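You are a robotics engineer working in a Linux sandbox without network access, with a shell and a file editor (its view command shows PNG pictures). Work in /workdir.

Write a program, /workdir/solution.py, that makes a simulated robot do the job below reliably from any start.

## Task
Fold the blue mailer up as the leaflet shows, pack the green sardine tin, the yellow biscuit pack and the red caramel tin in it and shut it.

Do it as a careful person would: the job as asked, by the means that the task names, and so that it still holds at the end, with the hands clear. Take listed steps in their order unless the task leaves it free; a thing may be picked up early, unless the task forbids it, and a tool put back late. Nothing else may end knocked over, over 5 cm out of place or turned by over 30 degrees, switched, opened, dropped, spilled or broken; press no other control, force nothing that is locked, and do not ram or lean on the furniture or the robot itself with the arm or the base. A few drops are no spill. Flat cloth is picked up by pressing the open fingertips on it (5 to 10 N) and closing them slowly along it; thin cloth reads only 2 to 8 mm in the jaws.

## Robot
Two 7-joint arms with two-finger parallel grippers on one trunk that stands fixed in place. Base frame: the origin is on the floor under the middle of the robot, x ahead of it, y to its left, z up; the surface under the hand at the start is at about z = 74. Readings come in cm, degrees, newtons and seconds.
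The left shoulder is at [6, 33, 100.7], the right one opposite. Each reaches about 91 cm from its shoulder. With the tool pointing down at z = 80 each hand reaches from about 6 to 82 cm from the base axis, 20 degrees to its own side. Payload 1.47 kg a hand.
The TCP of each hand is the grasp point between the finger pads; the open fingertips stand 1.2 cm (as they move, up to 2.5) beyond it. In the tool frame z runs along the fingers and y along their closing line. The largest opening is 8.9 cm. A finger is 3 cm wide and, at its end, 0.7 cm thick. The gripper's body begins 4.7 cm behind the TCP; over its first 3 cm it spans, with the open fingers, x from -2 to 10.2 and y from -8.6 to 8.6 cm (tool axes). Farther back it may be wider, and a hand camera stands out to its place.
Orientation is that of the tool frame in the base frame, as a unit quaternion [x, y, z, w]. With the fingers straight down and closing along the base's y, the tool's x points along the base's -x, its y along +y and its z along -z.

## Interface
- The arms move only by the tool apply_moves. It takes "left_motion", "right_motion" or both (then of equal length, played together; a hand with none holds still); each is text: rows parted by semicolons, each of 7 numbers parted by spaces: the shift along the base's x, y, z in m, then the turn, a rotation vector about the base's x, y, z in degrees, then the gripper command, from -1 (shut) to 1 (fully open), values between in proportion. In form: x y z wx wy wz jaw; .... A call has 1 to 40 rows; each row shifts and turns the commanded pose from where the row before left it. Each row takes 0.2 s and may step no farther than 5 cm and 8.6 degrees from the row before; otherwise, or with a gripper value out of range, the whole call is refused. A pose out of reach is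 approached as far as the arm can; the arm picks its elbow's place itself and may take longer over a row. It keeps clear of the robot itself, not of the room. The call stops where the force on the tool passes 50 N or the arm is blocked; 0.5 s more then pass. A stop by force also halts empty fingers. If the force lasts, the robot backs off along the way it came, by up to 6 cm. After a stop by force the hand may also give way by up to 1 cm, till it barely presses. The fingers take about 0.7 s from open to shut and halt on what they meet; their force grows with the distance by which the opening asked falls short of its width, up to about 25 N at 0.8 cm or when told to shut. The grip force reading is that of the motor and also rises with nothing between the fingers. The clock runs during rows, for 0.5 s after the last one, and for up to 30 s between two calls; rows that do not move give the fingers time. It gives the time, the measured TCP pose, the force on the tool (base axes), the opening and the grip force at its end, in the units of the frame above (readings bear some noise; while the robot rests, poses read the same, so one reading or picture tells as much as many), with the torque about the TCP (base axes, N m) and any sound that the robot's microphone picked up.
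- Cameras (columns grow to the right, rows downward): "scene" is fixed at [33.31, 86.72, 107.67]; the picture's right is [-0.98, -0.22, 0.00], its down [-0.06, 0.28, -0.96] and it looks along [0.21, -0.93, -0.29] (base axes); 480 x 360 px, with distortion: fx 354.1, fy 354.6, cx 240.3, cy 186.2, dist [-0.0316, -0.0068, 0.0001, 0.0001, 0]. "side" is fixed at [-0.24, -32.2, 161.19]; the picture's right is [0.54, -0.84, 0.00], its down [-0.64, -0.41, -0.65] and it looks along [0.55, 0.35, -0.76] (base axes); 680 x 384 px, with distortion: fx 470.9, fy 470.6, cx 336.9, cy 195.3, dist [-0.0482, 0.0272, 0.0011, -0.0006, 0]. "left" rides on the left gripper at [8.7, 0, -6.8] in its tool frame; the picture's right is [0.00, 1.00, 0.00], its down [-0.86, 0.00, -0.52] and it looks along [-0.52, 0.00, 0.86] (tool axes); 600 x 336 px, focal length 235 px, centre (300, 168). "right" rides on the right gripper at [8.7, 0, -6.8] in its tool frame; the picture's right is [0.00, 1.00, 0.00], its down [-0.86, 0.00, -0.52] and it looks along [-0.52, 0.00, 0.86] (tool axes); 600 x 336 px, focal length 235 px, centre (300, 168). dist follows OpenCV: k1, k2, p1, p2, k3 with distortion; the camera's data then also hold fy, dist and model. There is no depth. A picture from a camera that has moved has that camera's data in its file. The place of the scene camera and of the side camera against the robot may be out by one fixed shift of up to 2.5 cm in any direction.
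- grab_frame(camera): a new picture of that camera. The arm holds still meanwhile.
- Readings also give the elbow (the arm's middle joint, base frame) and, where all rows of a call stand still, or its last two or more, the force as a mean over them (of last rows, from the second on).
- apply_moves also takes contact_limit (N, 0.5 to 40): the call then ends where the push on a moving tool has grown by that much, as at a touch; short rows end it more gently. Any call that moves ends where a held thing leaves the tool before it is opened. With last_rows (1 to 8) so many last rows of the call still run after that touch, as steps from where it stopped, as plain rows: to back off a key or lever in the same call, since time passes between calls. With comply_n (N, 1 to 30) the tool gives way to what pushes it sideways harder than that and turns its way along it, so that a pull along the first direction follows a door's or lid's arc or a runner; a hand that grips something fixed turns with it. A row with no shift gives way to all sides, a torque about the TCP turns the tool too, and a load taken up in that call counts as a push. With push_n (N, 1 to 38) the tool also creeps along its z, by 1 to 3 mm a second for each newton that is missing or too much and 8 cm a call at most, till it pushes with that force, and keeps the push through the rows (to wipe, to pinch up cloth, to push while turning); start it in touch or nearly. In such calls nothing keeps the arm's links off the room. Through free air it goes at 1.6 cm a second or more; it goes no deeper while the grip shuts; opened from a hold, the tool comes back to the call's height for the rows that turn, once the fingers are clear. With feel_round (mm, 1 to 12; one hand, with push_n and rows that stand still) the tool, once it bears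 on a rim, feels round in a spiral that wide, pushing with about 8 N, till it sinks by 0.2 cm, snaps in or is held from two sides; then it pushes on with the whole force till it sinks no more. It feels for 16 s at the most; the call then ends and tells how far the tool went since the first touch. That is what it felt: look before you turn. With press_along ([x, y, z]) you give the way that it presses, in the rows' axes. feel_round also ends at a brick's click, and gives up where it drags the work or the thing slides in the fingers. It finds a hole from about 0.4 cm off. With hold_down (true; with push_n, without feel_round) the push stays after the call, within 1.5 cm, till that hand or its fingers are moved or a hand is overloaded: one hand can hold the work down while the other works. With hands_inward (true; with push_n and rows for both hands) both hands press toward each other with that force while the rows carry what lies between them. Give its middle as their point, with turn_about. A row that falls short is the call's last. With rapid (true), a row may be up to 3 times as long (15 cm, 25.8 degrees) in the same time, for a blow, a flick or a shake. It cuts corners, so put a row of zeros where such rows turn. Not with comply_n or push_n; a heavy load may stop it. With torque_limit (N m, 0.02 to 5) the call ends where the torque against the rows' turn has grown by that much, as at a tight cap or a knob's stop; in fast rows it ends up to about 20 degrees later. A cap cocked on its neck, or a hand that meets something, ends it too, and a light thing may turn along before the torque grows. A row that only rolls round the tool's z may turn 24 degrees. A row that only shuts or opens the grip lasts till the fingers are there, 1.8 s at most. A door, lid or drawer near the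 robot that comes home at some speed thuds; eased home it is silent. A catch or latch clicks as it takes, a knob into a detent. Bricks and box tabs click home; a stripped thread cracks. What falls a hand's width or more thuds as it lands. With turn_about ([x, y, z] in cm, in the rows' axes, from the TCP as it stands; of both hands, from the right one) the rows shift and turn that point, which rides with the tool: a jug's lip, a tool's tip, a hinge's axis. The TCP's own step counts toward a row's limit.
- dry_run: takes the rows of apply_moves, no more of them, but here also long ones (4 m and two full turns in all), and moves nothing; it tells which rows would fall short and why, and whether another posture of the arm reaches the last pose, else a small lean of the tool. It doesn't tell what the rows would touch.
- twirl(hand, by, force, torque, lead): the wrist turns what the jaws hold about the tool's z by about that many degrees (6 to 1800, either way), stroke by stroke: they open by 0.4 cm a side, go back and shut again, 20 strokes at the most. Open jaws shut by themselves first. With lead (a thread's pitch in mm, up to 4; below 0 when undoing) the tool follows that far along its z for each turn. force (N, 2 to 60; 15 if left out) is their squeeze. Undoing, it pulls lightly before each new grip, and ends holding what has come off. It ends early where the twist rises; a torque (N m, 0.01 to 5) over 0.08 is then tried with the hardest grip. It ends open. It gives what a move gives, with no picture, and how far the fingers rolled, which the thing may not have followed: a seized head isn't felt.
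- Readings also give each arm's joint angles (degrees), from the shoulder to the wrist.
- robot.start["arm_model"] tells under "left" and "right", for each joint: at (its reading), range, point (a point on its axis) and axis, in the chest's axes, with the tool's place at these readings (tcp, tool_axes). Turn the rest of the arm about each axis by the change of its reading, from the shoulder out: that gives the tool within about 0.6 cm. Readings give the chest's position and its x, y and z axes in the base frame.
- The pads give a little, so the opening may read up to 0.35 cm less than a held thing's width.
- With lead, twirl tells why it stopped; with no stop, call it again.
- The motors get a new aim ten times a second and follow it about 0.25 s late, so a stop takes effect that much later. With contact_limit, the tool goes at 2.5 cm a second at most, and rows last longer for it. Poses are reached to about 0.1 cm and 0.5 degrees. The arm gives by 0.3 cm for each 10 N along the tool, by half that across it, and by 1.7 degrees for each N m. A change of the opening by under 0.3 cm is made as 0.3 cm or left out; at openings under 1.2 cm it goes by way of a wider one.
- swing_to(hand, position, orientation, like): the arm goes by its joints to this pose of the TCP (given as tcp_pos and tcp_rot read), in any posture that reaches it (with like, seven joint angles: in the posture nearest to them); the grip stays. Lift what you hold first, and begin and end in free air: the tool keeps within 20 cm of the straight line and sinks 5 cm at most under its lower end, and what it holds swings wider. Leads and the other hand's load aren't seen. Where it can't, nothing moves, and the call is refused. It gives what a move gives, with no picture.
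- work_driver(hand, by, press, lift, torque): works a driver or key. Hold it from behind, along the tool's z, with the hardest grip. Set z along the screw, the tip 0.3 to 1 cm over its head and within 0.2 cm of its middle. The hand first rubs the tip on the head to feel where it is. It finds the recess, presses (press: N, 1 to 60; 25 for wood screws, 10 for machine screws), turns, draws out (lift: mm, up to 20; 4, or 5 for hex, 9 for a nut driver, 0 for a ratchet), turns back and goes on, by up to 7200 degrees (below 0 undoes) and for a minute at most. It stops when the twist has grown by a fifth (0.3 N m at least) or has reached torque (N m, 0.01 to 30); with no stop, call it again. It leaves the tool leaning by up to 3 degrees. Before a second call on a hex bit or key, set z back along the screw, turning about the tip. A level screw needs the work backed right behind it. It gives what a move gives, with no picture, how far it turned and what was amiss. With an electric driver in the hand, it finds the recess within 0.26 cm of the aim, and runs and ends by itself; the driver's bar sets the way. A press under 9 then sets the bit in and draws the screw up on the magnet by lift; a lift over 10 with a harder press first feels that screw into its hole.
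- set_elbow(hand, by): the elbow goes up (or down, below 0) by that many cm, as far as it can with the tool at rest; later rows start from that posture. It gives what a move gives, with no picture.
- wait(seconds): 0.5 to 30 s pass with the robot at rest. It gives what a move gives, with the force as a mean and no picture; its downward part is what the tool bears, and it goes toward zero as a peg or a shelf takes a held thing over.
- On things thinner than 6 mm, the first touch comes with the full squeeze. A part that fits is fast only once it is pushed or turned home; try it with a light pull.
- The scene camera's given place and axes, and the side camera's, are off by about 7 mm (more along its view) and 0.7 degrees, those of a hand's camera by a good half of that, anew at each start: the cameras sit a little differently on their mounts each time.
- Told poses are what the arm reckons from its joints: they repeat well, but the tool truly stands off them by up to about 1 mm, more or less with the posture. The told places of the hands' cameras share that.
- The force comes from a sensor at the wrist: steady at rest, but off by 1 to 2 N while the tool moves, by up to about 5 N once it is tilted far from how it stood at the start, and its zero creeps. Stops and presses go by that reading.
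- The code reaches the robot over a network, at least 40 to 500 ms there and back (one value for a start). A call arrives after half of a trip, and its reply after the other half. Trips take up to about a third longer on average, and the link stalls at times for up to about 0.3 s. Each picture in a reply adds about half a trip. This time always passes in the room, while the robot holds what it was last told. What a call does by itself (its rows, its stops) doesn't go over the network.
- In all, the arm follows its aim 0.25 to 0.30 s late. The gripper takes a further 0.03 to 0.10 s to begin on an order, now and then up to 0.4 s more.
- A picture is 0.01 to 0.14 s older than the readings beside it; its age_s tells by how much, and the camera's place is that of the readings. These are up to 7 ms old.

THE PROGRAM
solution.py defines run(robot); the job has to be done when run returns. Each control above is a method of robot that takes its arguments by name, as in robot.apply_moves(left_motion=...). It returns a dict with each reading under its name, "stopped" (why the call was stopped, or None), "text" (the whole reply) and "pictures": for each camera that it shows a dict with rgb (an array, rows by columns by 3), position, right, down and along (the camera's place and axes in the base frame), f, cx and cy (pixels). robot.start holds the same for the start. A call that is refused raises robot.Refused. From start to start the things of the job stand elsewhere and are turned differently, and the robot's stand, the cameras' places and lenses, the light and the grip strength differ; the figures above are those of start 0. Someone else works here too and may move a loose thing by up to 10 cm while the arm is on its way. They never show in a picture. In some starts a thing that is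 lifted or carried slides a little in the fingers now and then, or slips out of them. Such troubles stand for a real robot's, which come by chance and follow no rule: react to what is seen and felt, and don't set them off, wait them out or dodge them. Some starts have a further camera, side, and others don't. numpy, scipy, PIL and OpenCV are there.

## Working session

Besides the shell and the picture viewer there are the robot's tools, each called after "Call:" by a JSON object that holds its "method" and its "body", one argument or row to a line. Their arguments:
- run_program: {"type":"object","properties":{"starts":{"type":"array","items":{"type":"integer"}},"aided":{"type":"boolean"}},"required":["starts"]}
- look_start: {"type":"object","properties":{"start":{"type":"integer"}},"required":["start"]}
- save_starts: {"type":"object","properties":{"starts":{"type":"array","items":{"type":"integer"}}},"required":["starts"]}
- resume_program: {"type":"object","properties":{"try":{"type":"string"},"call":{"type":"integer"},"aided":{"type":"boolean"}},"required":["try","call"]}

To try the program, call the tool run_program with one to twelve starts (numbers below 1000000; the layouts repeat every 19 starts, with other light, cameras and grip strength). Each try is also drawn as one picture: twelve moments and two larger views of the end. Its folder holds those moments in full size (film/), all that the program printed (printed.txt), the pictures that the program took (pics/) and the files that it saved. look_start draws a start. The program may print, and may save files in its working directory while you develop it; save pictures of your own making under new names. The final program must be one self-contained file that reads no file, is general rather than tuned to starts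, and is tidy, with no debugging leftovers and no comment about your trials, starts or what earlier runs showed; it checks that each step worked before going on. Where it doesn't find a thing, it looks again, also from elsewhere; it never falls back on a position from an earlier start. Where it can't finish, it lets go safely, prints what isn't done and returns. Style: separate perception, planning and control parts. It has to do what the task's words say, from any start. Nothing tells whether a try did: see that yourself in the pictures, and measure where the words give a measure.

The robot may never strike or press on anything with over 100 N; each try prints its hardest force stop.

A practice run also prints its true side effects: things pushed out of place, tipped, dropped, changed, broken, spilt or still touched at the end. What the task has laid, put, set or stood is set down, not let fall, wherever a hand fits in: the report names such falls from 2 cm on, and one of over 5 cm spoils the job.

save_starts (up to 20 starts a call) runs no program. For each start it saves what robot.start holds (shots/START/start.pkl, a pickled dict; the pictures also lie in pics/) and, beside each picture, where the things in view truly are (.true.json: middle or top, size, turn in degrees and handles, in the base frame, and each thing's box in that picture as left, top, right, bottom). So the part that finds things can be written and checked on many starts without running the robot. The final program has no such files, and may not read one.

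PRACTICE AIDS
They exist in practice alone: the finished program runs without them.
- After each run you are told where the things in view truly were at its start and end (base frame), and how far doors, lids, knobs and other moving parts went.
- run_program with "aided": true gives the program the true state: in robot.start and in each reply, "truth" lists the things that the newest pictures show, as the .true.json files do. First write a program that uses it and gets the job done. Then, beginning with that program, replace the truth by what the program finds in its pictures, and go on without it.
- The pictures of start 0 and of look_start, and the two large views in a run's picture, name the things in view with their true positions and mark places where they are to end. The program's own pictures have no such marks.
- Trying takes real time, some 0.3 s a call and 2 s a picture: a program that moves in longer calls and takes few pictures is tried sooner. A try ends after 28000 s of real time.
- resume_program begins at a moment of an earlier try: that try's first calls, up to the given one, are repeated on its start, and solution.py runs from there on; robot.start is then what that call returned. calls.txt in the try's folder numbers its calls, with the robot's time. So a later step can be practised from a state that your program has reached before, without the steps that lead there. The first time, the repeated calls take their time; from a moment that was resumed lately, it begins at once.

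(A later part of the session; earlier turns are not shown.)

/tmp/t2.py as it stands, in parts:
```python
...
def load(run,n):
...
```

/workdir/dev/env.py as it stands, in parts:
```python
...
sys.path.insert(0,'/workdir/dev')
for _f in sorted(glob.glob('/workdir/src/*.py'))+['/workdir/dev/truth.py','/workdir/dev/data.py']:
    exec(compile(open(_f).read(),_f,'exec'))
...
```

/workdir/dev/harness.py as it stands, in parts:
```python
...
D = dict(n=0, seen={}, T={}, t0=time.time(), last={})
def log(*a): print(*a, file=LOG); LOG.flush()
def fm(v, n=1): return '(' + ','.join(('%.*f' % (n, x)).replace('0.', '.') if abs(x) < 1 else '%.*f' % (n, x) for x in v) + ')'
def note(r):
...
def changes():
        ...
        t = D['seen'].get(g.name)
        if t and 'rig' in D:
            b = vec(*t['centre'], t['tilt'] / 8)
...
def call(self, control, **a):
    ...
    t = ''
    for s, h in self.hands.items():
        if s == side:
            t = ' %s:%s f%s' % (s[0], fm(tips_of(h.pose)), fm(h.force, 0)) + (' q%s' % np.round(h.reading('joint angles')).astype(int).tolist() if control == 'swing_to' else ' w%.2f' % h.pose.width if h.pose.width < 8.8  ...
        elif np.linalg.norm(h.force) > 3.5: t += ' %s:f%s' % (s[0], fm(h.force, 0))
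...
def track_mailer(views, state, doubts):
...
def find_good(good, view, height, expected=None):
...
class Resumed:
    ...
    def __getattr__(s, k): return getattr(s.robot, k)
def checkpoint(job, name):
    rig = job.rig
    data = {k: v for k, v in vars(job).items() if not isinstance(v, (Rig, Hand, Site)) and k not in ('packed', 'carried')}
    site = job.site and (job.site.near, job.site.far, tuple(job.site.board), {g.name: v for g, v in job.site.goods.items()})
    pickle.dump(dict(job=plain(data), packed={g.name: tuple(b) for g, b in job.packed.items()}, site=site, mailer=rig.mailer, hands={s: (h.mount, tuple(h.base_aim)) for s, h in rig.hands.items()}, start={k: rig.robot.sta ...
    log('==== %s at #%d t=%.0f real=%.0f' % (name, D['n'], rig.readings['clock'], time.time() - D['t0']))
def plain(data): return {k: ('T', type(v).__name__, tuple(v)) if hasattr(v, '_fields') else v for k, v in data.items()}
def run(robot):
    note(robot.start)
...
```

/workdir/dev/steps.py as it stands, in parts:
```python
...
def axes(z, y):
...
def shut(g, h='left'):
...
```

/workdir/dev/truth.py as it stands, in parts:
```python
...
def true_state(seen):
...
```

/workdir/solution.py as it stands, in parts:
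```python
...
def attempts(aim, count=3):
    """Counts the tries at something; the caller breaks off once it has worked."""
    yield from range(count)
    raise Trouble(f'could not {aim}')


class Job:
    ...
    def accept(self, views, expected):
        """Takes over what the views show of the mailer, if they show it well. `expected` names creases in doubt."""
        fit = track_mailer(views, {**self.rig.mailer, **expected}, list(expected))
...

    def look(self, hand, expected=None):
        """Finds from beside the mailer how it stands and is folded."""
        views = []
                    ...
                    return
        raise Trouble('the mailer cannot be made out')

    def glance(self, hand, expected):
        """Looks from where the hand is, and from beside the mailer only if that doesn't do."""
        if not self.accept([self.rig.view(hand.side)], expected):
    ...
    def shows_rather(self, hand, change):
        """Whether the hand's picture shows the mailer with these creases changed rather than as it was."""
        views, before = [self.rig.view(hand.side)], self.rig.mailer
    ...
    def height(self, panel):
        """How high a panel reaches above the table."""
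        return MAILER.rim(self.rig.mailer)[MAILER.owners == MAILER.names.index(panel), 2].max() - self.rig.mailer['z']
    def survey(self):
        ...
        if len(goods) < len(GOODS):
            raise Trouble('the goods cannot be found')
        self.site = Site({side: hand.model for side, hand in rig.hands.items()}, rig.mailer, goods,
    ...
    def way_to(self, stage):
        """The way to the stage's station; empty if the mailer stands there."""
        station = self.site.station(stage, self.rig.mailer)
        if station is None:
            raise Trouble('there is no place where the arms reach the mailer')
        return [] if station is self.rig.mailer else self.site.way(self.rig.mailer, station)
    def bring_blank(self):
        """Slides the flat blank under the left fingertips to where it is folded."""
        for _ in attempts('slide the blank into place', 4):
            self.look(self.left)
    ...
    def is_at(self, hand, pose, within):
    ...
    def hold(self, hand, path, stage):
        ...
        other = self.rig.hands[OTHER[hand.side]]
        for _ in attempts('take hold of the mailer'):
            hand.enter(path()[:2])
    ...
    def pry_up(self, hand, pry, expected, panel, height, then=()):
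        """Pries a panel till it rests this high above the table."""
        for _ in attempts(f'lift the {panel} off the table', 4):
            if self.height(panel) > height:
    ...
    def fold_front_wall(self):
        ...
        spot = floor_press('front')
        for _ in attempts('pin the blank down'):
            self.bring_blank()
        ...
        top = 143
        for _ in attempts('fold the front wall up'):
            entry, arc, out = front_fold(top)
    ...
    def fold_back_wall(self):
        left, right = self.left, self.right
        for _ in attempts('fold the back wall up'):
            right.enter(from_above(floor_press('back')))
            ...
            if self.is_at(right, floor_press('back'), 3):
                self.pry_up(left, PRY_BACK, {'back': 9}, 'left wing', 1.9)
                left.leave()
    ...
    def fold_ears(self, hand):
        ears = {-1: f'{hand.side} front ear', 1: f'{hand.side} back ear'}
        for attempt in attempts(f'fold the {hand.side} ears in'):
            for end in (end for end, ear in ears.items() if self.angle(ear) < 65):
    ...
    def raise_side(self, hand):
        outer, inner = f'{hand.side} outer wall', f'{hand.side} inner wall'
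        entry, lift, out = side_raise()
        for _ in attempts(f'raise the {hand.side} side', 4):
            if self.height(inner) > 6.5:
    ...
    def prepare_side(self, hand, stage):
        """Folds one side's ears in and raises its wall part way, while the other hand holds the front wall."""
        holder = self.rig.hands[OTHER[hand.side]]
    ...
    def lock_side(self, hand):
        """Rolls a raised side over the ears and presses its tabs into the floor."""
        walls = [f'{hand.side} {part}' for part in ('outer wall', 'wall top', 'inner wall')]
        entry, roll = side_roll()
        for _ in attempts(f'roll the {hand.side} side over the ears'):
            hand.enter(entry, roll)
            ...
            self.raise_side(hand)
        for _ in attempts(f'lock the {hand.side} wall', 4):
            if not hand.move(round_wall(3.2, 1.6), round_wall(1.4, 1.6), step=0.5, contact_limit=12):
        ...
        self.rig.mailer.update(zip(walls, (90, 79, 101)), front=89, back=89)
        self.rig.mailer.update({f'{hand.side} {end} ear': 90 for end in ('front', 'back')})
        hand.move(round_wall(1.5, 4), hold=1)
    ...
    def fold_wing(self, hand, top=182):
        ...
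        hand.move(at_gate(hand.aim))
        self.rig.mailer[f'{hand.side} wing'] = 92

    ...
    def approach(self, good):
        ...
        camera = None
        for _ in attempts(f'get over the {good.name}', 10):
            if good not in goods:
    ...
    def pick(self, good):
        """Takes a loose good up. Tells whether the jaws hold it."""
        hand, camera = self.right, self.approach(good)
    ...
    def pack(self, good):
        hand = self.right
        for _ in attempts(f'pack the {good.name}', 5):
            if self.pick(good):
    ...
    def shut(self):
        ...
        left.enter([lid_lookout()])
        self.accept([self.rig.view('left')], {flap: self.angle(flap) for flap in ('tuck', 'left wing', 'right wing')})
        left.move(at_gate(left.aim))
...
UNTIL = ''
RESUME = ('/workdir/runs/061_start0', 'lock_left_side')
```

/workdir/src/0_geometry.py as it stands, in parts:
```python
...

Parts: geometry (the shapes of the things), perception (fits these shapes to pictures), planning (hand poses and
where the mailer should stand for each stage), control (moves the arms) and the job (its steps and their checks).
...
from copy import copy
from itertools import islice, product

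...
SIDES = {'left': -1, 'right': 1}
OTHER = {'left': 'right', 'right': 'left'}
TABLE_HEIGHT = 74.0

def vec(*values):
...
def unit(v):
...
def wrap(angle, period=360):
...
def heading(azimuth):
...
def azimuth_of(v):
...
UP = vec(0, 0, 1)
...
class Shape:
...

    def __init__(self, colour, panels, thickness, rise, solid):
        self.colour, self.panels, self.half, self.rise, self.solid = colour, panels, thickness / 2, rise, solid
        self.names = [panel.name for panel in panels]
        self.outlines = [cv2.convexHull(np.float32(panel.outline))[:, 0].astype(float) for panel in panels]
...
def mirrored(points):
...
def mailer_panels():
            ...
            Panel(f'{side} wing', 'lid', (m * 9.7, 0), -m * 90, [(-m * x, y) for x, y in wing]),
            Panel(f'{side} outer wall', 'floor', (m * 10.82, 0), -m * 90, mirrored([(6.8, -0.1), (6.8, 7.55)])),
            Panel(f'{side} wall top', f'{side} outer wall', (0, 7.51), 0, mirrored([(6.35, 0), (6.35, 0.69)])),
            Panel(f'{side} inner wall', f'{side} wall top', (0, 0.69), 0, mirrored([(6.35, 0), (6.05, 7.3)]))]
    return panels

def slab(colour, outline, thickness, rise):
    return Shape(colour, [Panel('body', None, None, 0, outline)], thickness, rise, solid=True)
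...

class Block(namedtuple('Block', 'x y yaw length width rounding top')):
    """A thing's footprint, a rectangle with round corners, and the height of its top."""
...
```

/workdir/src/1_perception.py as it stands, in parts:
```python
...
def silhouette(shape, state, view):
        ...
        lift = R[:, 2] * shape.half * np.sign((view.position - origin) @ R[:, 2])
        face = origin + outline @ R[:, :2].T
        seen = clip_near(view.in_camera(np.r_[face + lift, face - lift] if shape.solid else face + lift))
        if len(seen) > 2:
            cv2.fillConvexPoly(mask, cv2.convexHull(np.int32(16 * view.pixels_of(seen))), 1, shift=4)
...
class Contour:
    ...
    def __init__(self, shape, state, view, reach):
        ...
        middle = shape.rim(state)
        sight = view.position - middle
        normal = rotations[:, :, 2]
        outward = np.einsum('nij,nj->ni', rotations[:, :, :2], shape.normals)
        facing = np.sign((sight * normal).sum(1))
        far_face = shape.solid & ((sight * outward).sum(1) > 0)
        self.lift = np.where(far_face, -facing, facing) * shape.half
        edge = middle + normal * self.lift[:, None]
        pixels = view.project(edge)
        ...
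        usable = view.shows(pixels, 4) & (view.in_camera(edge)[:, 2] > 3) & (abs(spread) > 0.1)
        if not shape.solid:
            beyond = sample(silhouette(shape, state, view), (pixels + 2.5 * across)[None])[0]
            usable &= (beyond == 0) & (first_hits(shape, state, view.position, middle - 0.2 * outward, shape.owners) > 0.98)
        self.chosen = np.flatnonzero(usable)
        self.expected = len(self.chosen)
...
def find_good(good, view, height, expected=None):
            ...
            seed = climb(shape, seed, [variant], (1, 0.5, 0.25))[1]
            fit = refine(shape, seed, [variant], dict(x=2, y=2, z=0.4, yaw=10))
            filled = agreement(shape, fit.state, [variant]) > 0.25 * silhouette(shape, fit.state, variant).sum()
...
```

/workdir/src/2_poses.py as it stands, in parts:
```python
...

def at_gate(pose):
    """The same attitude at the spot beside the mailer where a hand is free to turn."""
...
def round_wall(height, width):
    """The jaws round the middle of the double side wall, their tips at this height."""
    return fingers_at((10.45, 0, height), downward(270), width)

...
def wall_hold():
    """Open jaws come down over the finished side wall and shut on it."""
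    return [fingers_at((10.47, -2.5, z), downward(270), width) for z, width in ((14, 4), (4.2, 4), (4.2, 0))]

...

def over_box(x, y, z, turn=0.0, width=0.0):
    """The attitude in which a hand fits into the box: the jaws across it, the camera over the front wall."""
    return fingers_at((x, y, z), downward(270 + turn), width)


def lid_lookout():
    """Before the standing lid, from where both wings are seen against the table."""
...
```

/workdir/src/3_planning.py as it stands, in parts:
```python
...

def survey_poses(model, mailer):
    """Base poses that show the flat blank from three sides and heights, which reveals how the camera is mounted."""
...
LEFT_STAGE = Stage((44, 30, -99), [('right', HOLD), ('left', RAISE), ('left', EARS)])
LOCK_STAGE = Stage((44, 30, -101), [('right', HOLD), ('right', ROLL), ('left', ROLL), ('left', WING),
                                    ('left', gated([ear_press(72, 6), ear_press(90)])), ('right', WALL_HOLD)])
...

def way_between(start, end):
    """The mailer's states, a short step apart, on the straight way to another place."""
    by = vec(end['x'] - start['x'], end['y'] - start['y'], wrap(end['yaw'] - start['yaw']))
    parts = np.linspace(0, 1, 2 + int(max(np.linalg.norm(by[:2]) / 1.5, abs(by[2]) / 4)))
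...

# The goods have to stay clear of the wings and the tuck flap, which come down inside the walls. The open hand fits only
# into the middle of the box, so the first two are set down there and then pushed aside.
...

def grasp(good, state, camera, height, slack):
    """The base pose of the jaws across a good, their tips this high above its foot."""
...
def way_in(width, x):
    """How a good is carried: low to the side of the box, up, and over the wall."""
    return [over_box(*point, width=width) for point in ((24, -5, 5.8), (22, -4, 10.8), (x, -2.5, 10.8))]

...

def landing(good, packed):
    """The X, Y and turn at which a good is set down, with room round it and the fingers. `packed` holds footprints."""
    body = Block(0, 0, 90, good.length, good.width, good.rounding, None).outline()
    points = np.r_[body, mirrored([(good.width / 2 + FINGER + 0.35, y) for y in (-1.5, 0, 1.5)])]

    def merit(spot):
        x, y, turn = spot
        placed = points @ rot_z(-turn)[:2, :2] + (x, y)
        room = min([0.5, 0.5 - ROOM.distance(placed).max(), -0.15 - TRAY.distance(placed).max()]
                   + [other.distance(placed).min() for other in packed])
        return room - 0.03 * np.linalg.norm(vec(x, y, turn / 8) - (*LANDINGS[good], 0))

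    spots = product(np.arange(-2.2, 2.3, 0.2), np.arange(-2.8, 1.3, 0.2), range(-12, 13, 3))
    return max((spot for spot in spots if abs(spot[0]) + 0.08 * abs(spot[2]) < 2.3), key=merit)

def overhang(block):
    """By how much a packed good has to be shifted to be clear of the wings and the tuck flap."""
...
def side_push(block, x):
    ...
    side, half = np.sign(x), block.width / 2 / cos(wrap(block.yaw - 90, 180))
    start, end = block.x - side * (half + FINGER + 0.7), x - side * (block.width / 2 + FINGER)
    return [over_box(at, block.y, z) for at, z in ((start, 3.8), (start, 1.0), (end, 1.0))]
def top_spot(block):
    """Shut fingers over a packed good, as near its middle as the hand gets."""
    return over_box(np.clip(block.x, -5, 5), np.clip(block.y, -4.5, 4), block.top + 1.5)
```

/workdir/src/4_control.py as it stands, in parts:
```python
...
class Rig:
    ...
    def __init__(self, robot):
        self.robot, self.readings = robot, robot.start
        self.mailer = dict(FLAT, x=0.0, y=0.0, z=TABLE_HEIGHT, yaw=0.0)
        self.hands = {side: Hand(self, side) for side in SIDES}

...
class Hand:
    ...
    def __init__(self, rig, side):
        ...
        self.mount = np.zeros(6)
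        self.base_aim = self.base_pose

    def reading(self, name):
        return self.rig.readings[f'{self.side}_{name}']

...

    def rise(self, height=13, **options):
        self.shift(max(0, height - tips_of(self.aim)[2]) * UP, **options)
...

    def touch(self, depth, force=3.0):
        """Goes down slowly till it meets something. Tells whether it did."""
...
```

```bash
cd /workdir; cat > /tmp/edit.py <<'E'
import re
def sub(f, a, b):
    s = open(f).read(); assert s.count(a) == 1, (f, a, s.count(a)); open(f, 'w').write(s.replace(a, b))
def cut(f, a, b, new):
    """replace from the start of a up to (not including) b; b None = end"""
    s = open(f).read(); assert s.count(a) == 1, (f, a, s.count(a)); i = s.index(a); j = len(s) if b is None else s.index(b, i)
    open(f, 'w').write(s[:i] + new + s[j:])
G, P, O, N, C, J = ['/workdir/src/' + n for n in ('0_geometry.py', '1_perception.py', '2_poses.py', '3_planning.py', '4_control.py', '5_job.py')]
E
cp /tmp/edit.py dev/edit.py; cp -r src /tmp/src_065; cat > /tmp/e1.py <<'E'
exec(open('/workdir/dev/edit.py').read())
sub(G, '''    def __init__(self, colour, panels, thickness, rise, solid):
        self.colour, self.panels, self.half, self.rise, self.solid = colour, panels, thickness / 2, rise, solid
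''', '''    def __init__(self, colour, panels, thickness, rise):
        self.colour, self.panels, self.half, self.rise = colour, panels, thickness / 2, rise
''')
cut(G, 'def slab(', 'class Block(', '''MAILER = Shape('blue', mailer_panels(), thickness=0.3, rise=0.15)
FLAT = dict.fromkeys(MAILER.names[1:], 0.0)
PLACE = ('x', 'y', 'yaw')
GOOD_HEIGHT, BOARD_HEIGHT, FLOOR_HEIGHT = 2.0, 1.0, 0.3


def top_face(colour, outline):
    return Shape(colour, [Panel('top', None, None, 0, outline)], thickness=0, rise=GOOD_HEIGHT)


# The shape of a good is the coloured part of its top. The z of its state is that of its foot.
Good = namedtuple('Good', 'name length width rounding shape')
SARDINES = Good('green sardine tin', 10.2, 5.6, 0.6, top_face('green', mirrored([(4.3, -2.3), (4.3, 2.3)])))
BISCUITS = Good('yellow biscuit pack', 11.0, 5.0, 0.0, top_face('yellow', mirrored([(5.5, -2.5), (5.5, 2.5)])))
CARAMELS = Good('red caramel tin', 5.5, 5.5, 2.75, top_face('red', [2.75 * heading(a)[:2] for a in range(0, 360, 15)]))
GOODS = (SARDINES, BISCUITS, CARAMELS)


''')
sub(P, '''        face = origin + outline @ R[:, :2].T
        seen = clip_near(view.in_camera(np.r_[face + lift, face - lift] if shape.solid else face + lift))
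''', '''        seen = clip_near(view.in_camera(origin + lift + outline @ R[:, :2].T))
''')
sub(P, '''        sight = view.position - middle
        normal = rotations[:, :, 2]
''', '''        normal = rotations[:, :, 2]
''')
sub(P, '''        facing = np.sign((sight * normal).sum(1))
        far_face = shape.solid & ((sight * outward).sum(1) > 0)
        self.lift = np.where(far_face, -facing, facing) * shape.half
''', '''        self.lift = np.sign(((view.position - middle) * normal).sum(1)) * shape.half
''')
sub(P, '''        if not shape.solid:
            beyond = sample(silhouette(shape, state, view), (pixels + 2.5 * across)[None])[0]
            usable &= (beyond == 0) & (first_hits(shape, state, view.position, middle - 0.2 * outward, shape.owners) > 0.98)
''', '''        usable &= sample(silhouette(shape, state, view), (pixels + 2.5 * across)[None])[0] == 0
        usable &= first_hits(shape, state, view.position, middle - 0.2 * outward, shape.owners) > 0.98
''')
sub(P, "dict(x=2, y=2, z=0.4, yaw=10)", "dict(x=2, y=2, yaw=10)")
sub(O, '''def over_box(x, y, z, turn=0.0, width=0.0):
    """The attitude in which a hand fits into the box: the jaws across it, the camera over the front wall."""
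    return fingers_at((x, y, z), downward(270 + turn), width)
''', '''def over_box(x, y, z, width=0.0):
    """The attitude in which a hand fits into the box: the jaws across it, the camera over the front wall."""
    return fingers_at((x, y, z), downward(270), width)
''')
sub(O, '''    return [fingers_at((10.47, -2.5, z), downward(270), width) for z, width in ((14, 4), (4.2, 4), (4.2, 0))]''',
 '''    return [over_box(10.47, -2.5, z, width) for z, width in ((14, 4), (4.2, 4), (4.2, 0))]''')
sub(O, "    return fingers_at((10.45, 0, height), downward(270), width)", "    return over_box(10.45, 0, height, width)")
s = open(O).read(); i = s.index('def over_box('); j = s.index('def lid_lookout'); ob = s[i:j]; s = s[:i] + s[j:]
s = s.replace('def at_gate(', ob + 'def at_gate('); open(O, 'w').write(s)
cut(N, 'LOCK_STAGE = ', '\n\ndef way_between', '''LOCK_STAGE = Stage((44, 30, -101), [('right', HOLD), ('right', ROLL), ('left', ROLL), ('right', WALL_HOLD),
                                    ('left', gated([ear_press(72, 6), ear_press(90)]))])
PACK_STAGE = Stage((47, 19, -95), [('right', gated([over_box(0, -2, 12), over_box(-5, 0, 1)])), ('right', HOLD)], 13)
LID_STAGE = Stage((47, 19, -95), [('right', gated(*tuck_fold(116))), ('left', WING), ('right', WING), ('left', HOLD),
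                                  ('right', HOLD), ('left', gated(*lid_shut())), ('right', gated([lid_lookout()]))])
''')
sub(N, '''def survey_poses(''', '''def table_lookouts(side, height):
    """Base poses from which a hand overlooks its half of the table."""
    return [fingers_at((x, SIDES[side] * y, height + 27), downward(SIDES[side] * camera), OPEN)
            for x, y, camera in ((37, -26, 165), (48, -36, 100), (48, -18, 0), (35, -8, 200), (45, -45, 150))]


def survey_poses(''')
cut(N, '# The goods have to stay clear', 'def grasp(', '''# The open hand fits only into the middle of the box, so the first two goods are set down there and pushed aside. In the
# end all have to lie within the room that the wings and the tuck flap leave as they come down inside the walls.
TRAY = Block(0, 0, 0, 19.8, 13, 0, None)
ROOM = Block(0, 0.35, 0, 17.6, 12.5, 0, None)
LANDINGS = {SARDINES: 2.0, BISCUITS: -1.8, CARAMELS: -0.3}
ASIDE = {SARDINES: 6.85, BISCUITS: -7.15}
GRIP_HEIGHT = 0.7
FINGER_AT_GOODS = 1.35


''')
sub(N, '''    return [over_box(*point, width=width) for point in ((24, -5, 5.8), (22, -4, 10.8), (x, -2.5, 10.8))]''',
 '''    return [over_box(*point, width) for point in ((24, -5, 5), (22, -4, 10.5), (x, -2.5, 10.5))]''')
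cut(N, 'def landing(', 'def overhang(', '''def landing(good, packed):
    """The X and Y at which a good is set down, with room round it and the fingers. `packed` holds footprints."""
    body = Block(0, 0, 90, good.length, good.width, good.rounding, None).outline()
    points = np.r_[body, mirrored([(good.width / 2 + FINGER_AT_GOODS, y) for y in (-1.5, 0, 1.5)])]

    def merit(spot):
        room = min([0.6, -TRAY.distance(points + spot).max()] + [other.distance(points + spot).min() for other in packed])
        return room - 0.03 * np.linalg.norm(vec(*spot) - (LANDINGS[good], ROOM.y))

    return max(product(np.arange(-2.2, 2.25, 0.1), np.arange(-3, 3.1, 0.2)), key=merit)


''')
sub(N, "    start, end = block.x - side * (half + FINGER + 0.7), x - side * (block.width / 2 + FINGER)",
       "    start, end = block.x - side * (half + FINGER_AT_GOODS + 0.3), x - side * (block.width / 2 + FINGER_AT_GOODS)")
sub(N, "np.clip(block.x, -5, 5)", "np.clip(block.x, -5.4, 5.4)")
sub(C, '''        self.mailer = dict(FLAT, x=0.0, y=0.0, z=TABLE_HEIGHT, yaw=0.0)
''', '''        self.mailer = dict(FLAT, z=TABLE_HEIGHT)
''')
sub(C, '''        self.base_aim = self.base_pose

    def reading''', '''        self.base_aim = self.base_pose
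        self.wall_grip = None

    def reading''')
sub(C, '''    def rise(self, height=13''', '''    def is_at(self, pose, within):
        return np.linalg.norm((tips_of(self.pose) - tips_of(pose))[:2]) < within

    def rise(self, height=13''')
sub(C, '''    def touch(self''', '''    def take_wall(self, path):
        """Goes down over a wall and shuts the jaws on it. Tells whether they have it."""
        over, low, *shut = path
        self.move(over)
        if self.move(shifted(low, 3.5 * UP), low, contact_limit=10):
            return False
        self.move(*shut, step=1.5, hold=2)
        self.wall_grip = shut[-1]
        return self.pose.width > 0.1

    def let_go(self):
        self.wall_grip = None
        self.grip(4)
        self.leave()

    def touch(self''')
E
python3 /tmp/e1.py; cat > src/5_job.py <<'E'
# ======================================================================================================================
# The job
# ======================================================================================================================

def attempts(aim, count=3):
    """Counts the tries at something; the caller breaks off once it has worked."""
    yield from range(count)
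    raise Trouble(f'could not {aim}')


class Job:
    def __init__(self, robot):
        self.rig = Rig(robot)
        self.left, self.right = self.rig.hands['left'], self.rig.hands['right']
        self.site = None
        self.packed = {}
        self.carried = None

    def other(self, hand):
        return self.left if hand is self.right else self.right

    # ---- Looking ----

    def accept(self, views, expected):
        """Takes over what the views show of the mailer, if they show it well. `expected` names creases in doubt."""
        fit = track_mailer(views, {**self.rig.mailer, **expected}, list(expected))
        if fit.share > 0.5 and fit.support > 30:
            self.rig.mailer = fit.state
            return True
        return False

    def look(self, hand, expected=None):
        """Finds from beside the mailer how it stands and is folded."""
        views = []
        for lookout in map(hand.frame.to_base, lookouts()):
            if hand.model.posture([lookout])[1] > 3:
                hand.swing(lookout)
                views.append(self.rig.view(hand.side))
                if self.accept(views, expected or {}):
                    return
        raise Trouble('the mailer cannot be made out')

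    def glance(self, hand, expected):
        """Looks from where the hand is, and from beside the mailer only if that doesn't do."""
        if not self.accept([self.rig.view(hand.side)], expected):
            hand.rise()
            self.look(hand, expected)

    def shows_rather(self, hand, change):
        """Whether the hand's picture shows the mailer with these creases changed rather than as it was."""
        views, before = [self.rig.view(hand.side)], self.rig.mailer
        return agreement(MAILER, {**before, **change}, views) > agreement(MAILER, before, views)

    def angle(self, crease):
        return self.rig.mailer[crease]

    def height(self, panel):
        """How high a panel reaches above the table."""
        return MAILER.rim(self.rig.mailer)[MAILER.owners == MAILER.names.index(panel), 2].max() - self.rig.mailer['z']

    def table_views(self, hand):
        """Pictures from one lookout over the hand's half of the table after the other."""
        for lookout in table_lookouts(hand.side, self.rig.mailer['z']):
            hand.swing(lookout)
            yield self.rig.view(hand.side)

    def search_mailer(self, views):
        """Finds the mailer roughly: in these views, else from over the table."""
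        further = ([view] for hand in (self.left, self.right) for view in self.table_views(hand))
        for some in chain([views], further):
            state = find_mailer(some, self.rig.mailer)
            if state:
                self.rig.mailer = state
                return
        raise Trouble('the mailer cannot be found')

    def search_goods(self, goods):
        """Looks over the table till it has found these goods. Gives their states."""
        found = {}
        for view in self.table_views(self.right):
            for good in set(goods) - set(found):
                state = find_good(good, view, self.rig.mailer['z'] + BOARD_HEIGHT)
                if state and view.shows(view.project(good.shape.rim(state))).all():
                    found[good] = state
            if len(found) == len(goods):
                return found
        raise Trouble(' and '.join(f'the {good.name}' for good in goods if good not in found) + ' cannot be found')

    def calibrate(self, hand):
        """Finds the flat blank exactly, and with it how the hand's camera is mounted. Gives the views that it took."""
        rig = self.rig
        for _ in attempts('make out the blank'):
            views = []
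            for pose in survey_poses(hand.model, rig.mailer) + [parking(hand.side, rig.mailer)]:
                hand.swing(pose)
                views.append(rig.view(hand.side))
            fit = refine(MAILER, climb(MAILER, rig.mailer, views)[1], views, dict(x=2, y=2, yaw=5), calibrate=True)
            if fit.share > 0.7:
                rig.mailer, hand.mount = fit.state, fit.mount
                return views
            self.search_mailer(views[-1:] + [rig.view('scene')])

    def survey(self):
        rig = self.rig
        self.search_mailer([View(picture) for picture in rig.robot.start['pictures'].values()])
        self.right.park()
        views = self.calibrate(self.left) + self.calibrate(self.right)
        models = {side: hand.model for side, hand in rig.hands.items()}
        self.site = Site(models, rig.mailer, self.search_goods(GOODS), find_table_edge(views, rig.mailer))

    # ---- Holding and moving the mailer ----

    def way_to(self, stage):
        """The way to the stage's station; empty if the mailer stands there."""
        station = self.site.station(stage, self.rig.mailer)
        if station is None:
            raise Trouble('there is no place where the arms reach the mailer')
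        return [] if station is self.rig.mailer else self.site.way(self.rig.mailer, station)

    def make_way(self, hand, way):
        """Parks a hand clear of the whole way that the mailer is about to go."""
        hand.swing(parking(hand.side, min(way, key=lambda state: SIDES[hand.side] * state['y'])))

    def bring_blank(self):
        """Slides the flat blank under the left fingertips to where it is folded."""
        for _ in attempts('slide the blank into place', 5):
            self.look(self.left)
            way = self.way_to(FLAT_STAGE)
            if not way:
                break
            self.make_way(self.right, way)
            spot = floor_press('drag')
            self.left.begin(from_above(spot), [self.left.frame.to_local(Frame(way[-1], 'left').to_base(spot))])
            self.left.touch(2.5, 4)
            self.left.slide(way, lift=0, force=14)
            self.left.rise()

    def hold(self, hand, stage, path=None):
        """Takes the mailer by a wall, the front one unless a path is given, and holds it down at the stage's station."""
        other = self.other(hand)
        if other.wall_grip:
            other.let_go()
        for _ in attempts('take hold of the mailer', 4):
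            way, grip = self.way_to(stage), path or front_hold(self.angle('front'))
            if hand.wall_grip and not way:
                break
            if not hand.wall_grip:
                hand.enter(grip[:1], grip)
            if hand.wall_grip or hand.take_wall(grip):
                if way:
                    self.make_way(other, way)
                    hand.slide(way)
                hand.bear(10)
                self.look(other)
                if hand.is_at(hand.wall_grip, 1.5):
                    break
            hand.let_go()
            self.look(hand, {'front': min(90, self.angle('front'))})

    # ---- Folding ----

    def pry_up(self, hand, pry, expected, panel, height, then=()):
        """Pries a panel till it rests this high above the table."""
        for _ in attempts(f'lift the {panel} off the table', 5):
            if self.height(panel) > height:
                break
            if tips_of(hand.aim)[2] > 12:
                hand.enter(pry_outline(pry)[:1], pry_outline(pry) + list(then))
            hand.pry(pry)
            self.glance(hand, expected)

    def fold_front_wall(self):
        left, right = self.left, self.right
        spot = floor_press('front')
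        for _ in attempts('pin the blank down'):
            self.bring_blank()
            left.begin(from_above(spot))
            left.pin(28, braced=6 * Y)
            self.look(right)
            if left.is_at(spot, 2):
                break
            left.rise()
        top = 143
        for _ in attempts('fold the front wall up'):
            entry, arc, out = front_fold(top)
            self.pry_up(right, PRY_FRONT, {'front': 12}, 'front', 1.1, entry + arc)
            if tips_of(right.aim)[2] > 12:
                right.enter([shifted(entry[0], 9 * UP)], entry + arc)
            right.move(*entry)
            right.move(*arc, step=1)
            self.rig.wait(15)
            right.move(*out)
            right.leave()
            self.look(right, {'front': 86})
            if self.angle('front') > 75:
                break
            top += 5 * (self.angle('front') > 45)
        left.leave()

    def fold_back_wall(self):
        left, right = self.left, self.right
        for _ in attempts('fold the back wall up'):
            right.enter(from_above(floor_press('back')))
            right.pin(20)
            self.look(left)
            if right.is_at(floor_press('back'), 3):
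                self.pry_up(left, PRY_BACK, {'back': 9}, 'left wing', 1.9)
                left.leave()
                left.enter([lid_shovel(0, 22)], [lid_shovel(angle) for angle in range(0, 147, 7)])
                left.move(lid_shovel(0), step=1.5)
                left.move(*map(lid_shovel, [*range(6, 85, 6), *range(78, 29, -6)]), step=2)
                right.rise()
                right.begin(from_above(floor_press('side')))
                right.pin(25)
                left.move(*map(lid_shovel, np.linspace(30, 146, 19)), step=2)
                self.rig.wait(15)
                left.move(*map(lid_shovel, np.linspace(146, 80, 11)), step=2)
                left.move(lid_shovel(80, 24))
                left.move(at_gate(left.aim))
                self.look(left, {'back': 73})
            right.leave()
            if self.angle('back') > 60:
                break
            self.look(right)

    def fold_ears(self, hand):
        ears = {-1: f'{hand.side} front ear', 1: f'{hand.side} back ear'}
        for attempt in attempts(f'fold the {hand.side} ears in'):
            for end in (end for end, ear in ears.items() if self.angle(ear) < 65):
                entry, arc, out = ear_fold(end, 142 + 6 * attempt)
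                if tips_of(hand.aim)[2] > 12:
                    hand.enter(entry, arc)
                else:
                    hand.move(*entry)
                hand.move(*arc, step=1.2)
                self.rig.wait(3)
                hand.move(*out, step=1.5)
            if tips_of(hand.aim)[2] < 12:
                hand.move(fingers_at((20, 0, 6), EAR_ATTITUDE), at_gate(hand.aim))
            self.look(hand, dict.fromkeys(ears.values(), 80))
            if min(map(self.angle, ears.values())) > 65:
                break

    def raise_side(self, hand):
        outer, inner = f'{hand.side} outer wall', f'{hand.side} inner wall'
        entry, lift, out = side_raise()
        for _ in attempts(f'raise the {hand.side} side', 4):
            if self.height(inner) > 6.5:
                break
            self.pry_up(hand, PRY_SIDE, {inner: 18}, inner, 1.5, entry + lift)
            if tips_of(hand.aim)[2] > 12:
                hand.enter(entry[:1], entry + lift)
            hand.move(*entry)
            hand.move(*lift, step=1)
            hand.move(*out)
            self.look(hand, {outer: 27, inner: 20})

    def prepare_side(self, hand, stage):
        """Folds one side's ears in and raises its wall part way, while the other hand holds the front wall."""
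        self.hold(self.other(hand), stage)
        self.fold_ears(hand)
        self.raise_side(hand)

    def prepare_right_side(self):
        self.prepare_side(self.right, RIGHT_STAGE)

    def prepare_left_side(self):
        self.prepare_side(self.left, LEFT_STAGE)

    def lock_side(self, hand):
        """Rolls a raised side over the ears and presses its tabs into the floor."""
        walls = [f'{hand.side} {part}' for part in ('outer wall', 'wall top', 'inner wall')]
        entry, roll = side_roll()
        for _ in attempts(f'roll the {hand.side} side over the ears'):
            hand.enter(entry, roll)
            hand.move(*roll[:9], step=1.3)
            hand.move(*roll[9:], step=0.6)
            if self.shows_rather(hand, dict(zip(walls, (90, 30, 135)))):
                break
            hand.let_go()
            self.look(hand, {wall: self.angle(wall) for wall in walls[::2]})
            self.raise_side(hand)
        for _ in attempts(f'lock the {hand.side} wall', 4):
            if not hand.move(round_wall(3.2, 1.6), round_wall(1.4, 1.6), step=0.5, contact_limit=12):
                hand.grip(0.8)
                if hand.press_home():
                    break
            hand.move(round_wall(3.6, hand.pose.width + 0.5), step=0.6)
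            hand.move(round_wall(4.4, 1.2), round_wall(4.8, 0.8), step=0.2, hold=2)
        self.rig.mailer.update(zip(walls, (90, 79, 101)), front=89, back=89)
        self.rig.mailer.update({f'{hand.side} {end} ear': 90 for end in ('front', 'back')})
        hand.move(round_wall(1.5, 4), hold=1)

    def lock_right_side(self):
        """The left hand holds the mailer by the back ear meanwhile, which sets the back wall upright."""
        left, right = self.left, self.right
        self.hold(right, LOCK_STAGE)
        back = self.angle('back')
        left.enter([ear_press(back, 7), ear_press(back, 1.2)])
        left.touch(2.5)
        left.move(*(ear_press(angle, -0.25) for angle in np.linspace(back, 90, 7)), step=0.4)
        left.bear(15)
        right.let_go()
        self.look(right, {'back': 87, 'front': 86})
        self.lock_side(right)
        right.leave()
        left.leave()

    def lock_left_side(self):
        self.hold(self.right, LOCK_STAGE, wall_hold())
        self.lock_side(self.left)
        self.left.leave()

    # ---- Packing ----

    def place_for_packing(self):
        self.hold(self.right, PACK_STAGE)
        self.left.park()
        self.right.let_go()
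        self.look(self.right)

    def approach(self, good):
        """Brings the open jaws just over a loose good. Gives the camera's azimuth, or None if the good has moved."""
        hand, goods = self.right, self.site.goods
        camera = grasp_camera(good, goods, self.rig.mailer, hand.model)
        hover = grasp(good, goods[good], camera, 11, 3)
        hand.swing(hover, grasp(good, goods[good], camera, 0, 3), *map(hand.frame.to_base, way_in(0, 0)))
        hand.follow([hover])
        for low in (False, True, True):
            expected = goods.pop(good)
            state = find_good(good, self.rig.view('right'), expected['z'], expected)
            if state is None:
                break
            goods[good], moved = state, np.linalg.norm(place_of(state) - place_of(expected))
            turned = 0 if good.rounding == good.width / 2 else wrap(state['yaw'] - camera, 180)
            if moved > 3 or abs(turned) > 20:
                break
            camera += turned
            hand.follow([grasp(good, state, camera, 3.3, 2)])
            if low and moved < 0.6 and abs(turned) < 4:
                return camera
        return None

    def pick(self, good):
        """Takes a loose good up. Tells whether the jaws hold it."""
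        hand, camera = self.right, self.approach(good)
        if camera is None or not hand.touch(4.8) or tips_of(hand.pose)[2] > BOARD_HEIGHT + 0.7:
            return False
        state = {**self.site.goods[good], 'z': tips_of(hand.base_pose)[2]}
        hand.follow([grasp(good, state, camera, GRIP_HEIGHT, slack) for slack in (2, 0.6, -0.5)], hold=3)
        self.carried = good
        hand.rise(5, step=1.5)
        return hand.holds(good)

    def held_offset(self, good, view):
        """How far behind the fingertips the view shows the middle of the held good."""
        hand = self.right
        x, y, z = tips_of(hand.base_pose)
        expected = dict(x=x, y=y, z=z - GRIP_HEIGHT, yaw=azimuth_of(hand.base_pose.rotation[:, 0]))
        state = find_good(good, view, expected['z'], expected) or expected
        return np.clip((place_of(state) - place_of(expected)) @ hand.frame.axes[:, 1], -3, 3)

    def set_down(self, good):
        """Carries the held good into the box and lets go of it there, unless it slips out on the way."""
        hand, width = self.right, good.width - 0.5
        x, y = landing(good, self.packed.values())
        low, high, over = way_in(width, x)
        hand.move(low, step=2.5)
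        self.accept([self.rig.view('right')], {})
        hand.move(low, high, over, step=2.5)
        for _ in range(2):
            hand.rise(10.5)
            view = self.rig.view('right')
            self.accept([view], {})
            if not hand.holds(good):
                return
            middle = y - self.held_offset(good, view)
            hand.move(over_box(x, middle, 10.5, width))
            if not hand.move(over_box(x, middle, 3.8, width), step=2, contact_limit=4):
                hand.touch(3.4)
            if tips_of(hand.pose)[2] < FLOOR_HEIGHT + GRIP_HEIGHT + 0.9:
                break
        hand.shift(0.1 * UP, good.width + 0.6, hold=3)

    def look_inside(self, *awaited):
        """Finds the packed goods and the awaited ones in the box, from over its middle. The fingers end shut."""
        hand = self.right
        hand.rise(5)
        hand.move(over_box(0, 1, tips_of(hand.aim)[2]), over_box(0, 1, 6), step=2)
        view = self.rig.view('right')
        self.accept([view], {})
        mailer = self.rig.mailer
        for good in (*self.packed, *awaited):
            state = find_good(good, view, mailer['z'] + FLOOR_HEIGHT)
            if state and TRAY.distance(place_of(relative(state, mailer))) < 0:
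                self.packed[good] = footprint(good, relative(state, mailer))

    def push_aside(self, good):
        """Pushes a packed good towards its wall to make room for the next."""
        hand, side = self.right, np.sign(ASIDE[good])
        for _ in range(3):
            if side * (ASIDE[good] - self.packed[good].x) < 0.4:
                break
            above, beside, end = side_push(self.packed[good], ASIDE[good])
            hand.move(above)
            if not hand.move(beside, step=0.5, contact_limit=2.5):
                hand.move(end, step=0.4, contact_limit=4)
                hand.shift(-0.5 * side * X)
            self.look_inside()

    def draw_in(self):
        """Draws the goods by their tops out of the way of the wings and the tuck flap."""
        hand = self.right
        for _ in range(8):
            block = max(self.packed.values(), key=lambda block: np.linalg.norm(overhang(block)))
            shift = overhang(block)
            if np.linalg.norm(shift) < 0.1:
                break
            hand.move(top_spot(block))
            hand.touch(2.5)
            end = hand.frame.to_base(shifted(hand.aim, shift + 0.4 * unit(shift)))
            hand.push_along([hand.base_aim] * 2 + [end], 4, step=0.4)
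            self.look_inside()

    def pack(self, good):
        hand, loose = self.right, self.site.goods
        for _ in attempts(f'pack the {good.name}', 8):
            if good in self.packed:
                break
            hand.rise()
            if good not in loose:
                loose.update(self.search_goods([good]))
            if not self.site.allows(PACK_STAGE, self.rig.mailer, self.rig.mailer):
                self.place_for_packing()
            if self.pick(good):
                del loose[good]
                self.set_down(good)
                self.look_inside(good)
                if good in self.packed and good in ASIDE:
                    self.push_aside(good)
                if len(self.packed) == len(GOODS):
                    self.draw_in()
                hand.leave()
            else:
                hand.grip(good.width + 2)
            self.carried = None

    def pack_sardine_tin(self):
        self.pack(SARDINES)

    def pack_biscuit_pack(self):
        self.pack(BISCUITS)

    def pack_caramel_tin(self):
        self.pack(CARAMELS)

    # ---- The lid ----

    def fold_wing(self, hand, firmness):
        self.hold(self.other(hand), LID_STAGE)
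        entry, arc, out = wing_fold(182 + 3 * firmness)
        hand.enter(entry, arc)
        hand.move(*arc, step=1.2)
        self.rig.wait(2 + 6 * firmness)
        hand.move(*out, step=1.5)
        hand.move(at_gate(hand.aim))
        self.rig.mailer[f'{hand.side} wing'] = 93

    def fold_tuck_flap(self, hand, firmness):
        self.hold(self.other(hand), LID_STAGE)
        entry, arc, out = tuck_fold(116 + 5 * firmness)
        hand.enter(entry, arc)
        hand.move(arc[0], hold=1)
        hand.move(*arc[1:])
        hand.move(*out)
        hand.move(at_gate(hand.aim))
        self.rig.mailer['tuck'] = 59

    def fold_lid_flaps(self):
        """The wings have to rest square to the lid or a little beyond, or they catch on the side walls."""
        left, right = self.left, self.right
        folds = (('left wing', 88, self.fold_wing, left), ('tuck', 45, self.fold_tuck_flap, right),
                 ('right wing', 88, self.fold_wing, right))
        for attempt in range(3):
            for flap, least, fold, hand in folds:
                if self.angle(flap) < least:
                    fold(hand, attempt)
            for hand in (left, right):
                if hand.wall_grip:
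                    hand.let_go()
            flaps = {flap: self.angle(flap) for flap, *_ in folds}
            right.enter([lid_lookout()])
            seen = self.accept([self.rig.view('right')], flaps)
            right.leave()
            if not seen:
                self.look(right, flaps)
            if all(self.angle(flap) >= least for flap, least, *_ in folds):
                break

    def shut_lid(self):
        left = self.left
        self.right.park()
        for _ in attempts('shut the lid', 4):
            entry, swing, home = lid_shut(min(60, self.angle('lid')))
            left.enter(entry, swing + home)
            if not left.move(*swing, step=1, contact_limit=14):
                left.move(*home[:2], step=1)
                left.move(*home[2:], step=0.5, contact_limit=14)
            pressed_home = tips_of(left.pose)[2] < LID_CREASE[2] + 0.7
            left.rise(24, step=2)
            left.leave()
            self.rig.mailer['tuck'] = 90 if pressed_home else 65
            self.look(left, {'lid': 90 if pressed_home else 40})
            if pressed_home and self.angle('lid') > 82:
                break
        left.park()

    # ---- The whole ----

    def steps(self):
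        return [self.survey, self.fold_front_wall, self.fold_back_wall, self.prepare_right_side, self.prepare_left_side,
                self.lock_right_side, self.lock_left_side, self.place_for_packing, self.pack_sardine_tin,
                self.pack_biscuit_pack, self.pack_caramel_tin, self.fold_lid_flaps, self.shut_lid]

    def clear_hands(self):
        """Sets down what is carried, lets go of the mailer and takes both hands away from it."""
        if 'x' not in self.rig.mailer:
            return
        with suppress(Trouble):
            if self.carried and self.right.holds(self.carried):
                self.right.touch(12)
        self.carried = None
        for hand in (self.left, self.right):
            hand.wall_grip = None
            with suppress(Trouble):
                hand.grip(np.clip(hand.pose.width + 1, 4, OPEN))
                hand.rise(24, step=1.5)
                hand.park()

    def take_stock(self):
        """Finds the mailer anew after a setback."""
        if self.site:
            self.search_mailer([self.rig.view(camera) for camera in ('scene', 'left', 'right')])
            for hand in (self.left, self.right):
                creases = ['front', 'back', f'{hand.side} outer wall', f'{hand.side} inner wall']
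                self.look(hand, {crease: self.angle(crease) for crease in creases})


def run(robot):
    job = Job(robot)
    to_do = job.steps()
    for setbacks in range(4):
        try:
            if setbacks:
                job.take_stock()
            while to_do:
                to_do[0]()
                del to_do[0]
            print('The mailer is folded, packed and shut.')
            return
        except Trouble as trouble:
            print(f'Setback: {trouble}.')
            job.clear_hands()
    print('Not done:', ', '.join(step.__name__.replace('_', ' ') for step in to_do))
E
python3 - <<'E'
exec(open('/workdir/dev/edit.py').read())
sub(G,'from itertools import islice, product','from itertools import chain, islice, product')
sub(G,"OTHER = {'left': 'right', 'right': 'left'}\n","")
H='/workdir/dev/harness.py'
sub(H,"hands={s: (h.mount, tuple(h.base_aim)) for s, h in rig.hands.items()}","hands={s: (h.mount, tuple(h.base_aim), h.wall_grip and tuple(h.wall_grip)) for s, h in rig.hands.items()}")
cut(H,"def run(robot):",None,'''_refine = refine
def refine(shape, state, views, spreads, calibrate=False):
    fit = _refine(shape, state, views, spreads, calibrate)
    if calibrate:
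        tr = true_state(D['T']); log('   cal share %.2f n%d mount %s %s' % (fit.share, fit.support, fm(fit.mount, 2), fm(place_of(fit.state) - place_of(tr), 2) if 'x' in tr else ''))
    return fit
_station = Site.station
def station(self, stage, mailer):
    t0 = time.process_time(); s = _station(self, stage, mailer)
    if s is not mailer: log('   station', fm([mailer[k] for k in PLACE]), '->', s and fm([s[k] for k in PLACE]), '%.1fs' % (time.process_time() - t0))
    return s
Site.station = station
class Enough(Exception): pass
_run, _init, _steps, _clear = run, Job.__init__, Job.steps, Job.clear_hands
def init(job, robot):
    ck = pickle.load(open(RESUME[0] + '/ck_%s.pkl' % RESUME[1], 'rb')) if RESUME else None
    _init(job, Resumed(robot, ck['start']) if ck else robot); D['job'] = job
    if ck:
        job.rig.mailer = ck['mailer']; D['n'] = ck['n']
        if ck['site']:
            job.site = S = Site.__new__(Site); S.models = {s: h.model for s, h in job.rig.hands.items()}; S.near, S.far = ck['site'][:2]; S.board = Block(*ck['site'][2]); job.packed = {g: Block(*ck['packed'][g.name]) for g in GOODS if g.name in ck.get('packed', ())}; S.goods = {g: ck['site'][3][g.name] for g in GOODS if g.name in ck['site'][3]}
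        for s, h in job.rig.hands.items(): c = ck['hands'][s]; h.mount, h.base_aim, h.wall_grip = c[0], Pose(*c[1]), Pose(*c[2]) if len(c) > 2 and c[2] else None
def steps(job):
    def wrapped(step):
        def go():
            checkpoint(job, step.__name__)
            if step.__name__ == UNTIL: raise Enough()
            step()
        go.__name__ = step.__name__
        return go
    S = _steps(job); names = [s.__name__ for s in S]
    return [wrapped(s) for s in S[names.index(RESUME[1]) if RESUME else 0:]]
def clear_hands(job):
    log('TROUBLE', sys.exc_info()[1])
    for c in ('scene', 'left', 'right'): job.rig.view(c)
    _clear(job)
Job.__init__, Job.steps, Job.clear_hands = init, steps, clear_hands
def run(robot):
    note(robot.start)
    try: _run(robot); checkpoint(D['job'], 'end')
    except Enough: pass
    except Exception: log(traceback.format_exc()[-1500:]); print(traceback.format_exc()[-500:])
''')
sub(H,"def checkpoint(job, name):\n    rig = job.rig\n","def checkpoint(job, name):\n    rig = job.rig\n    if __import__('os').path.exists('ck_%s.pkl' % name): name += '_again'\n")
sub(H,"            t = ' %s:%s f%s'","            t = ' %s:%s f%s'")
E
./B; python3 -m pyflakes src/*.py 2>/dev/null | head -3; cat src/*.py > /tmp/all.py; python3 -m pyflakes /tmp/all.py; python3 /tmp/all.py && echo ok
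```

```text
ok
python3.13: No module named pyflakes
```

```bash
cd /workdir; python3 - <<'E'
exec(open('/workdir/dev/edit.py').read())
sub(J,'''        mailer = self.rig.mailer
        for good in (*self.packed, *awaited):
            state = find_good(good, view, mailer['z'] + FLOOR_HEIGHT)
            if state and TRAY.distance(place_of(relative(state, mailer))) < 0:
                self.packed[good] = footprint(good, relative(state, mailer))
''','''        for good in (*self.packed, *awaited):
            state = find_good(good, view, self.rig.mailer['z'] + FLOOR_HEIGHT)
            if state:
                self.note_if_packed(good, state)
''')
sub(J,'''    def look_inside(self''','''    def note_if_packed(self, good, state):
        inside = relative(state, self.rig.mailer)
        if TRAY.distance(place_of(inside)) < 0:
            self.packed[good] = footprint(good, inside)
            self.site.goods.pop(good, None)

    def look_inside(self''')
sub(J,'''            if good in self.packed:
                break
            hand.rise()
            if good not in loose:
                loose.update(self.search_goods([good]))
''','''            hand.rise()
            if good not in loose and good not in self.packed:
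                loose.update(self.search_goods([good]))
                self.note_if_packed(good, loose[good])
            if good in self.packed:
                break
''')
H='/workdir/dev/harness.py'
sub(H,"    for s, h in self.hands.items():\n        if s == side:","    for s, h in self.hands.items() if 'x' in self.mailer else ():\n        if s == side:")
sub(H,"if t and 'rig' in D:","if t and 'rig' in D and 'x' in D['rig'].mailer:")
E
./B
```

```text
(no output)
```

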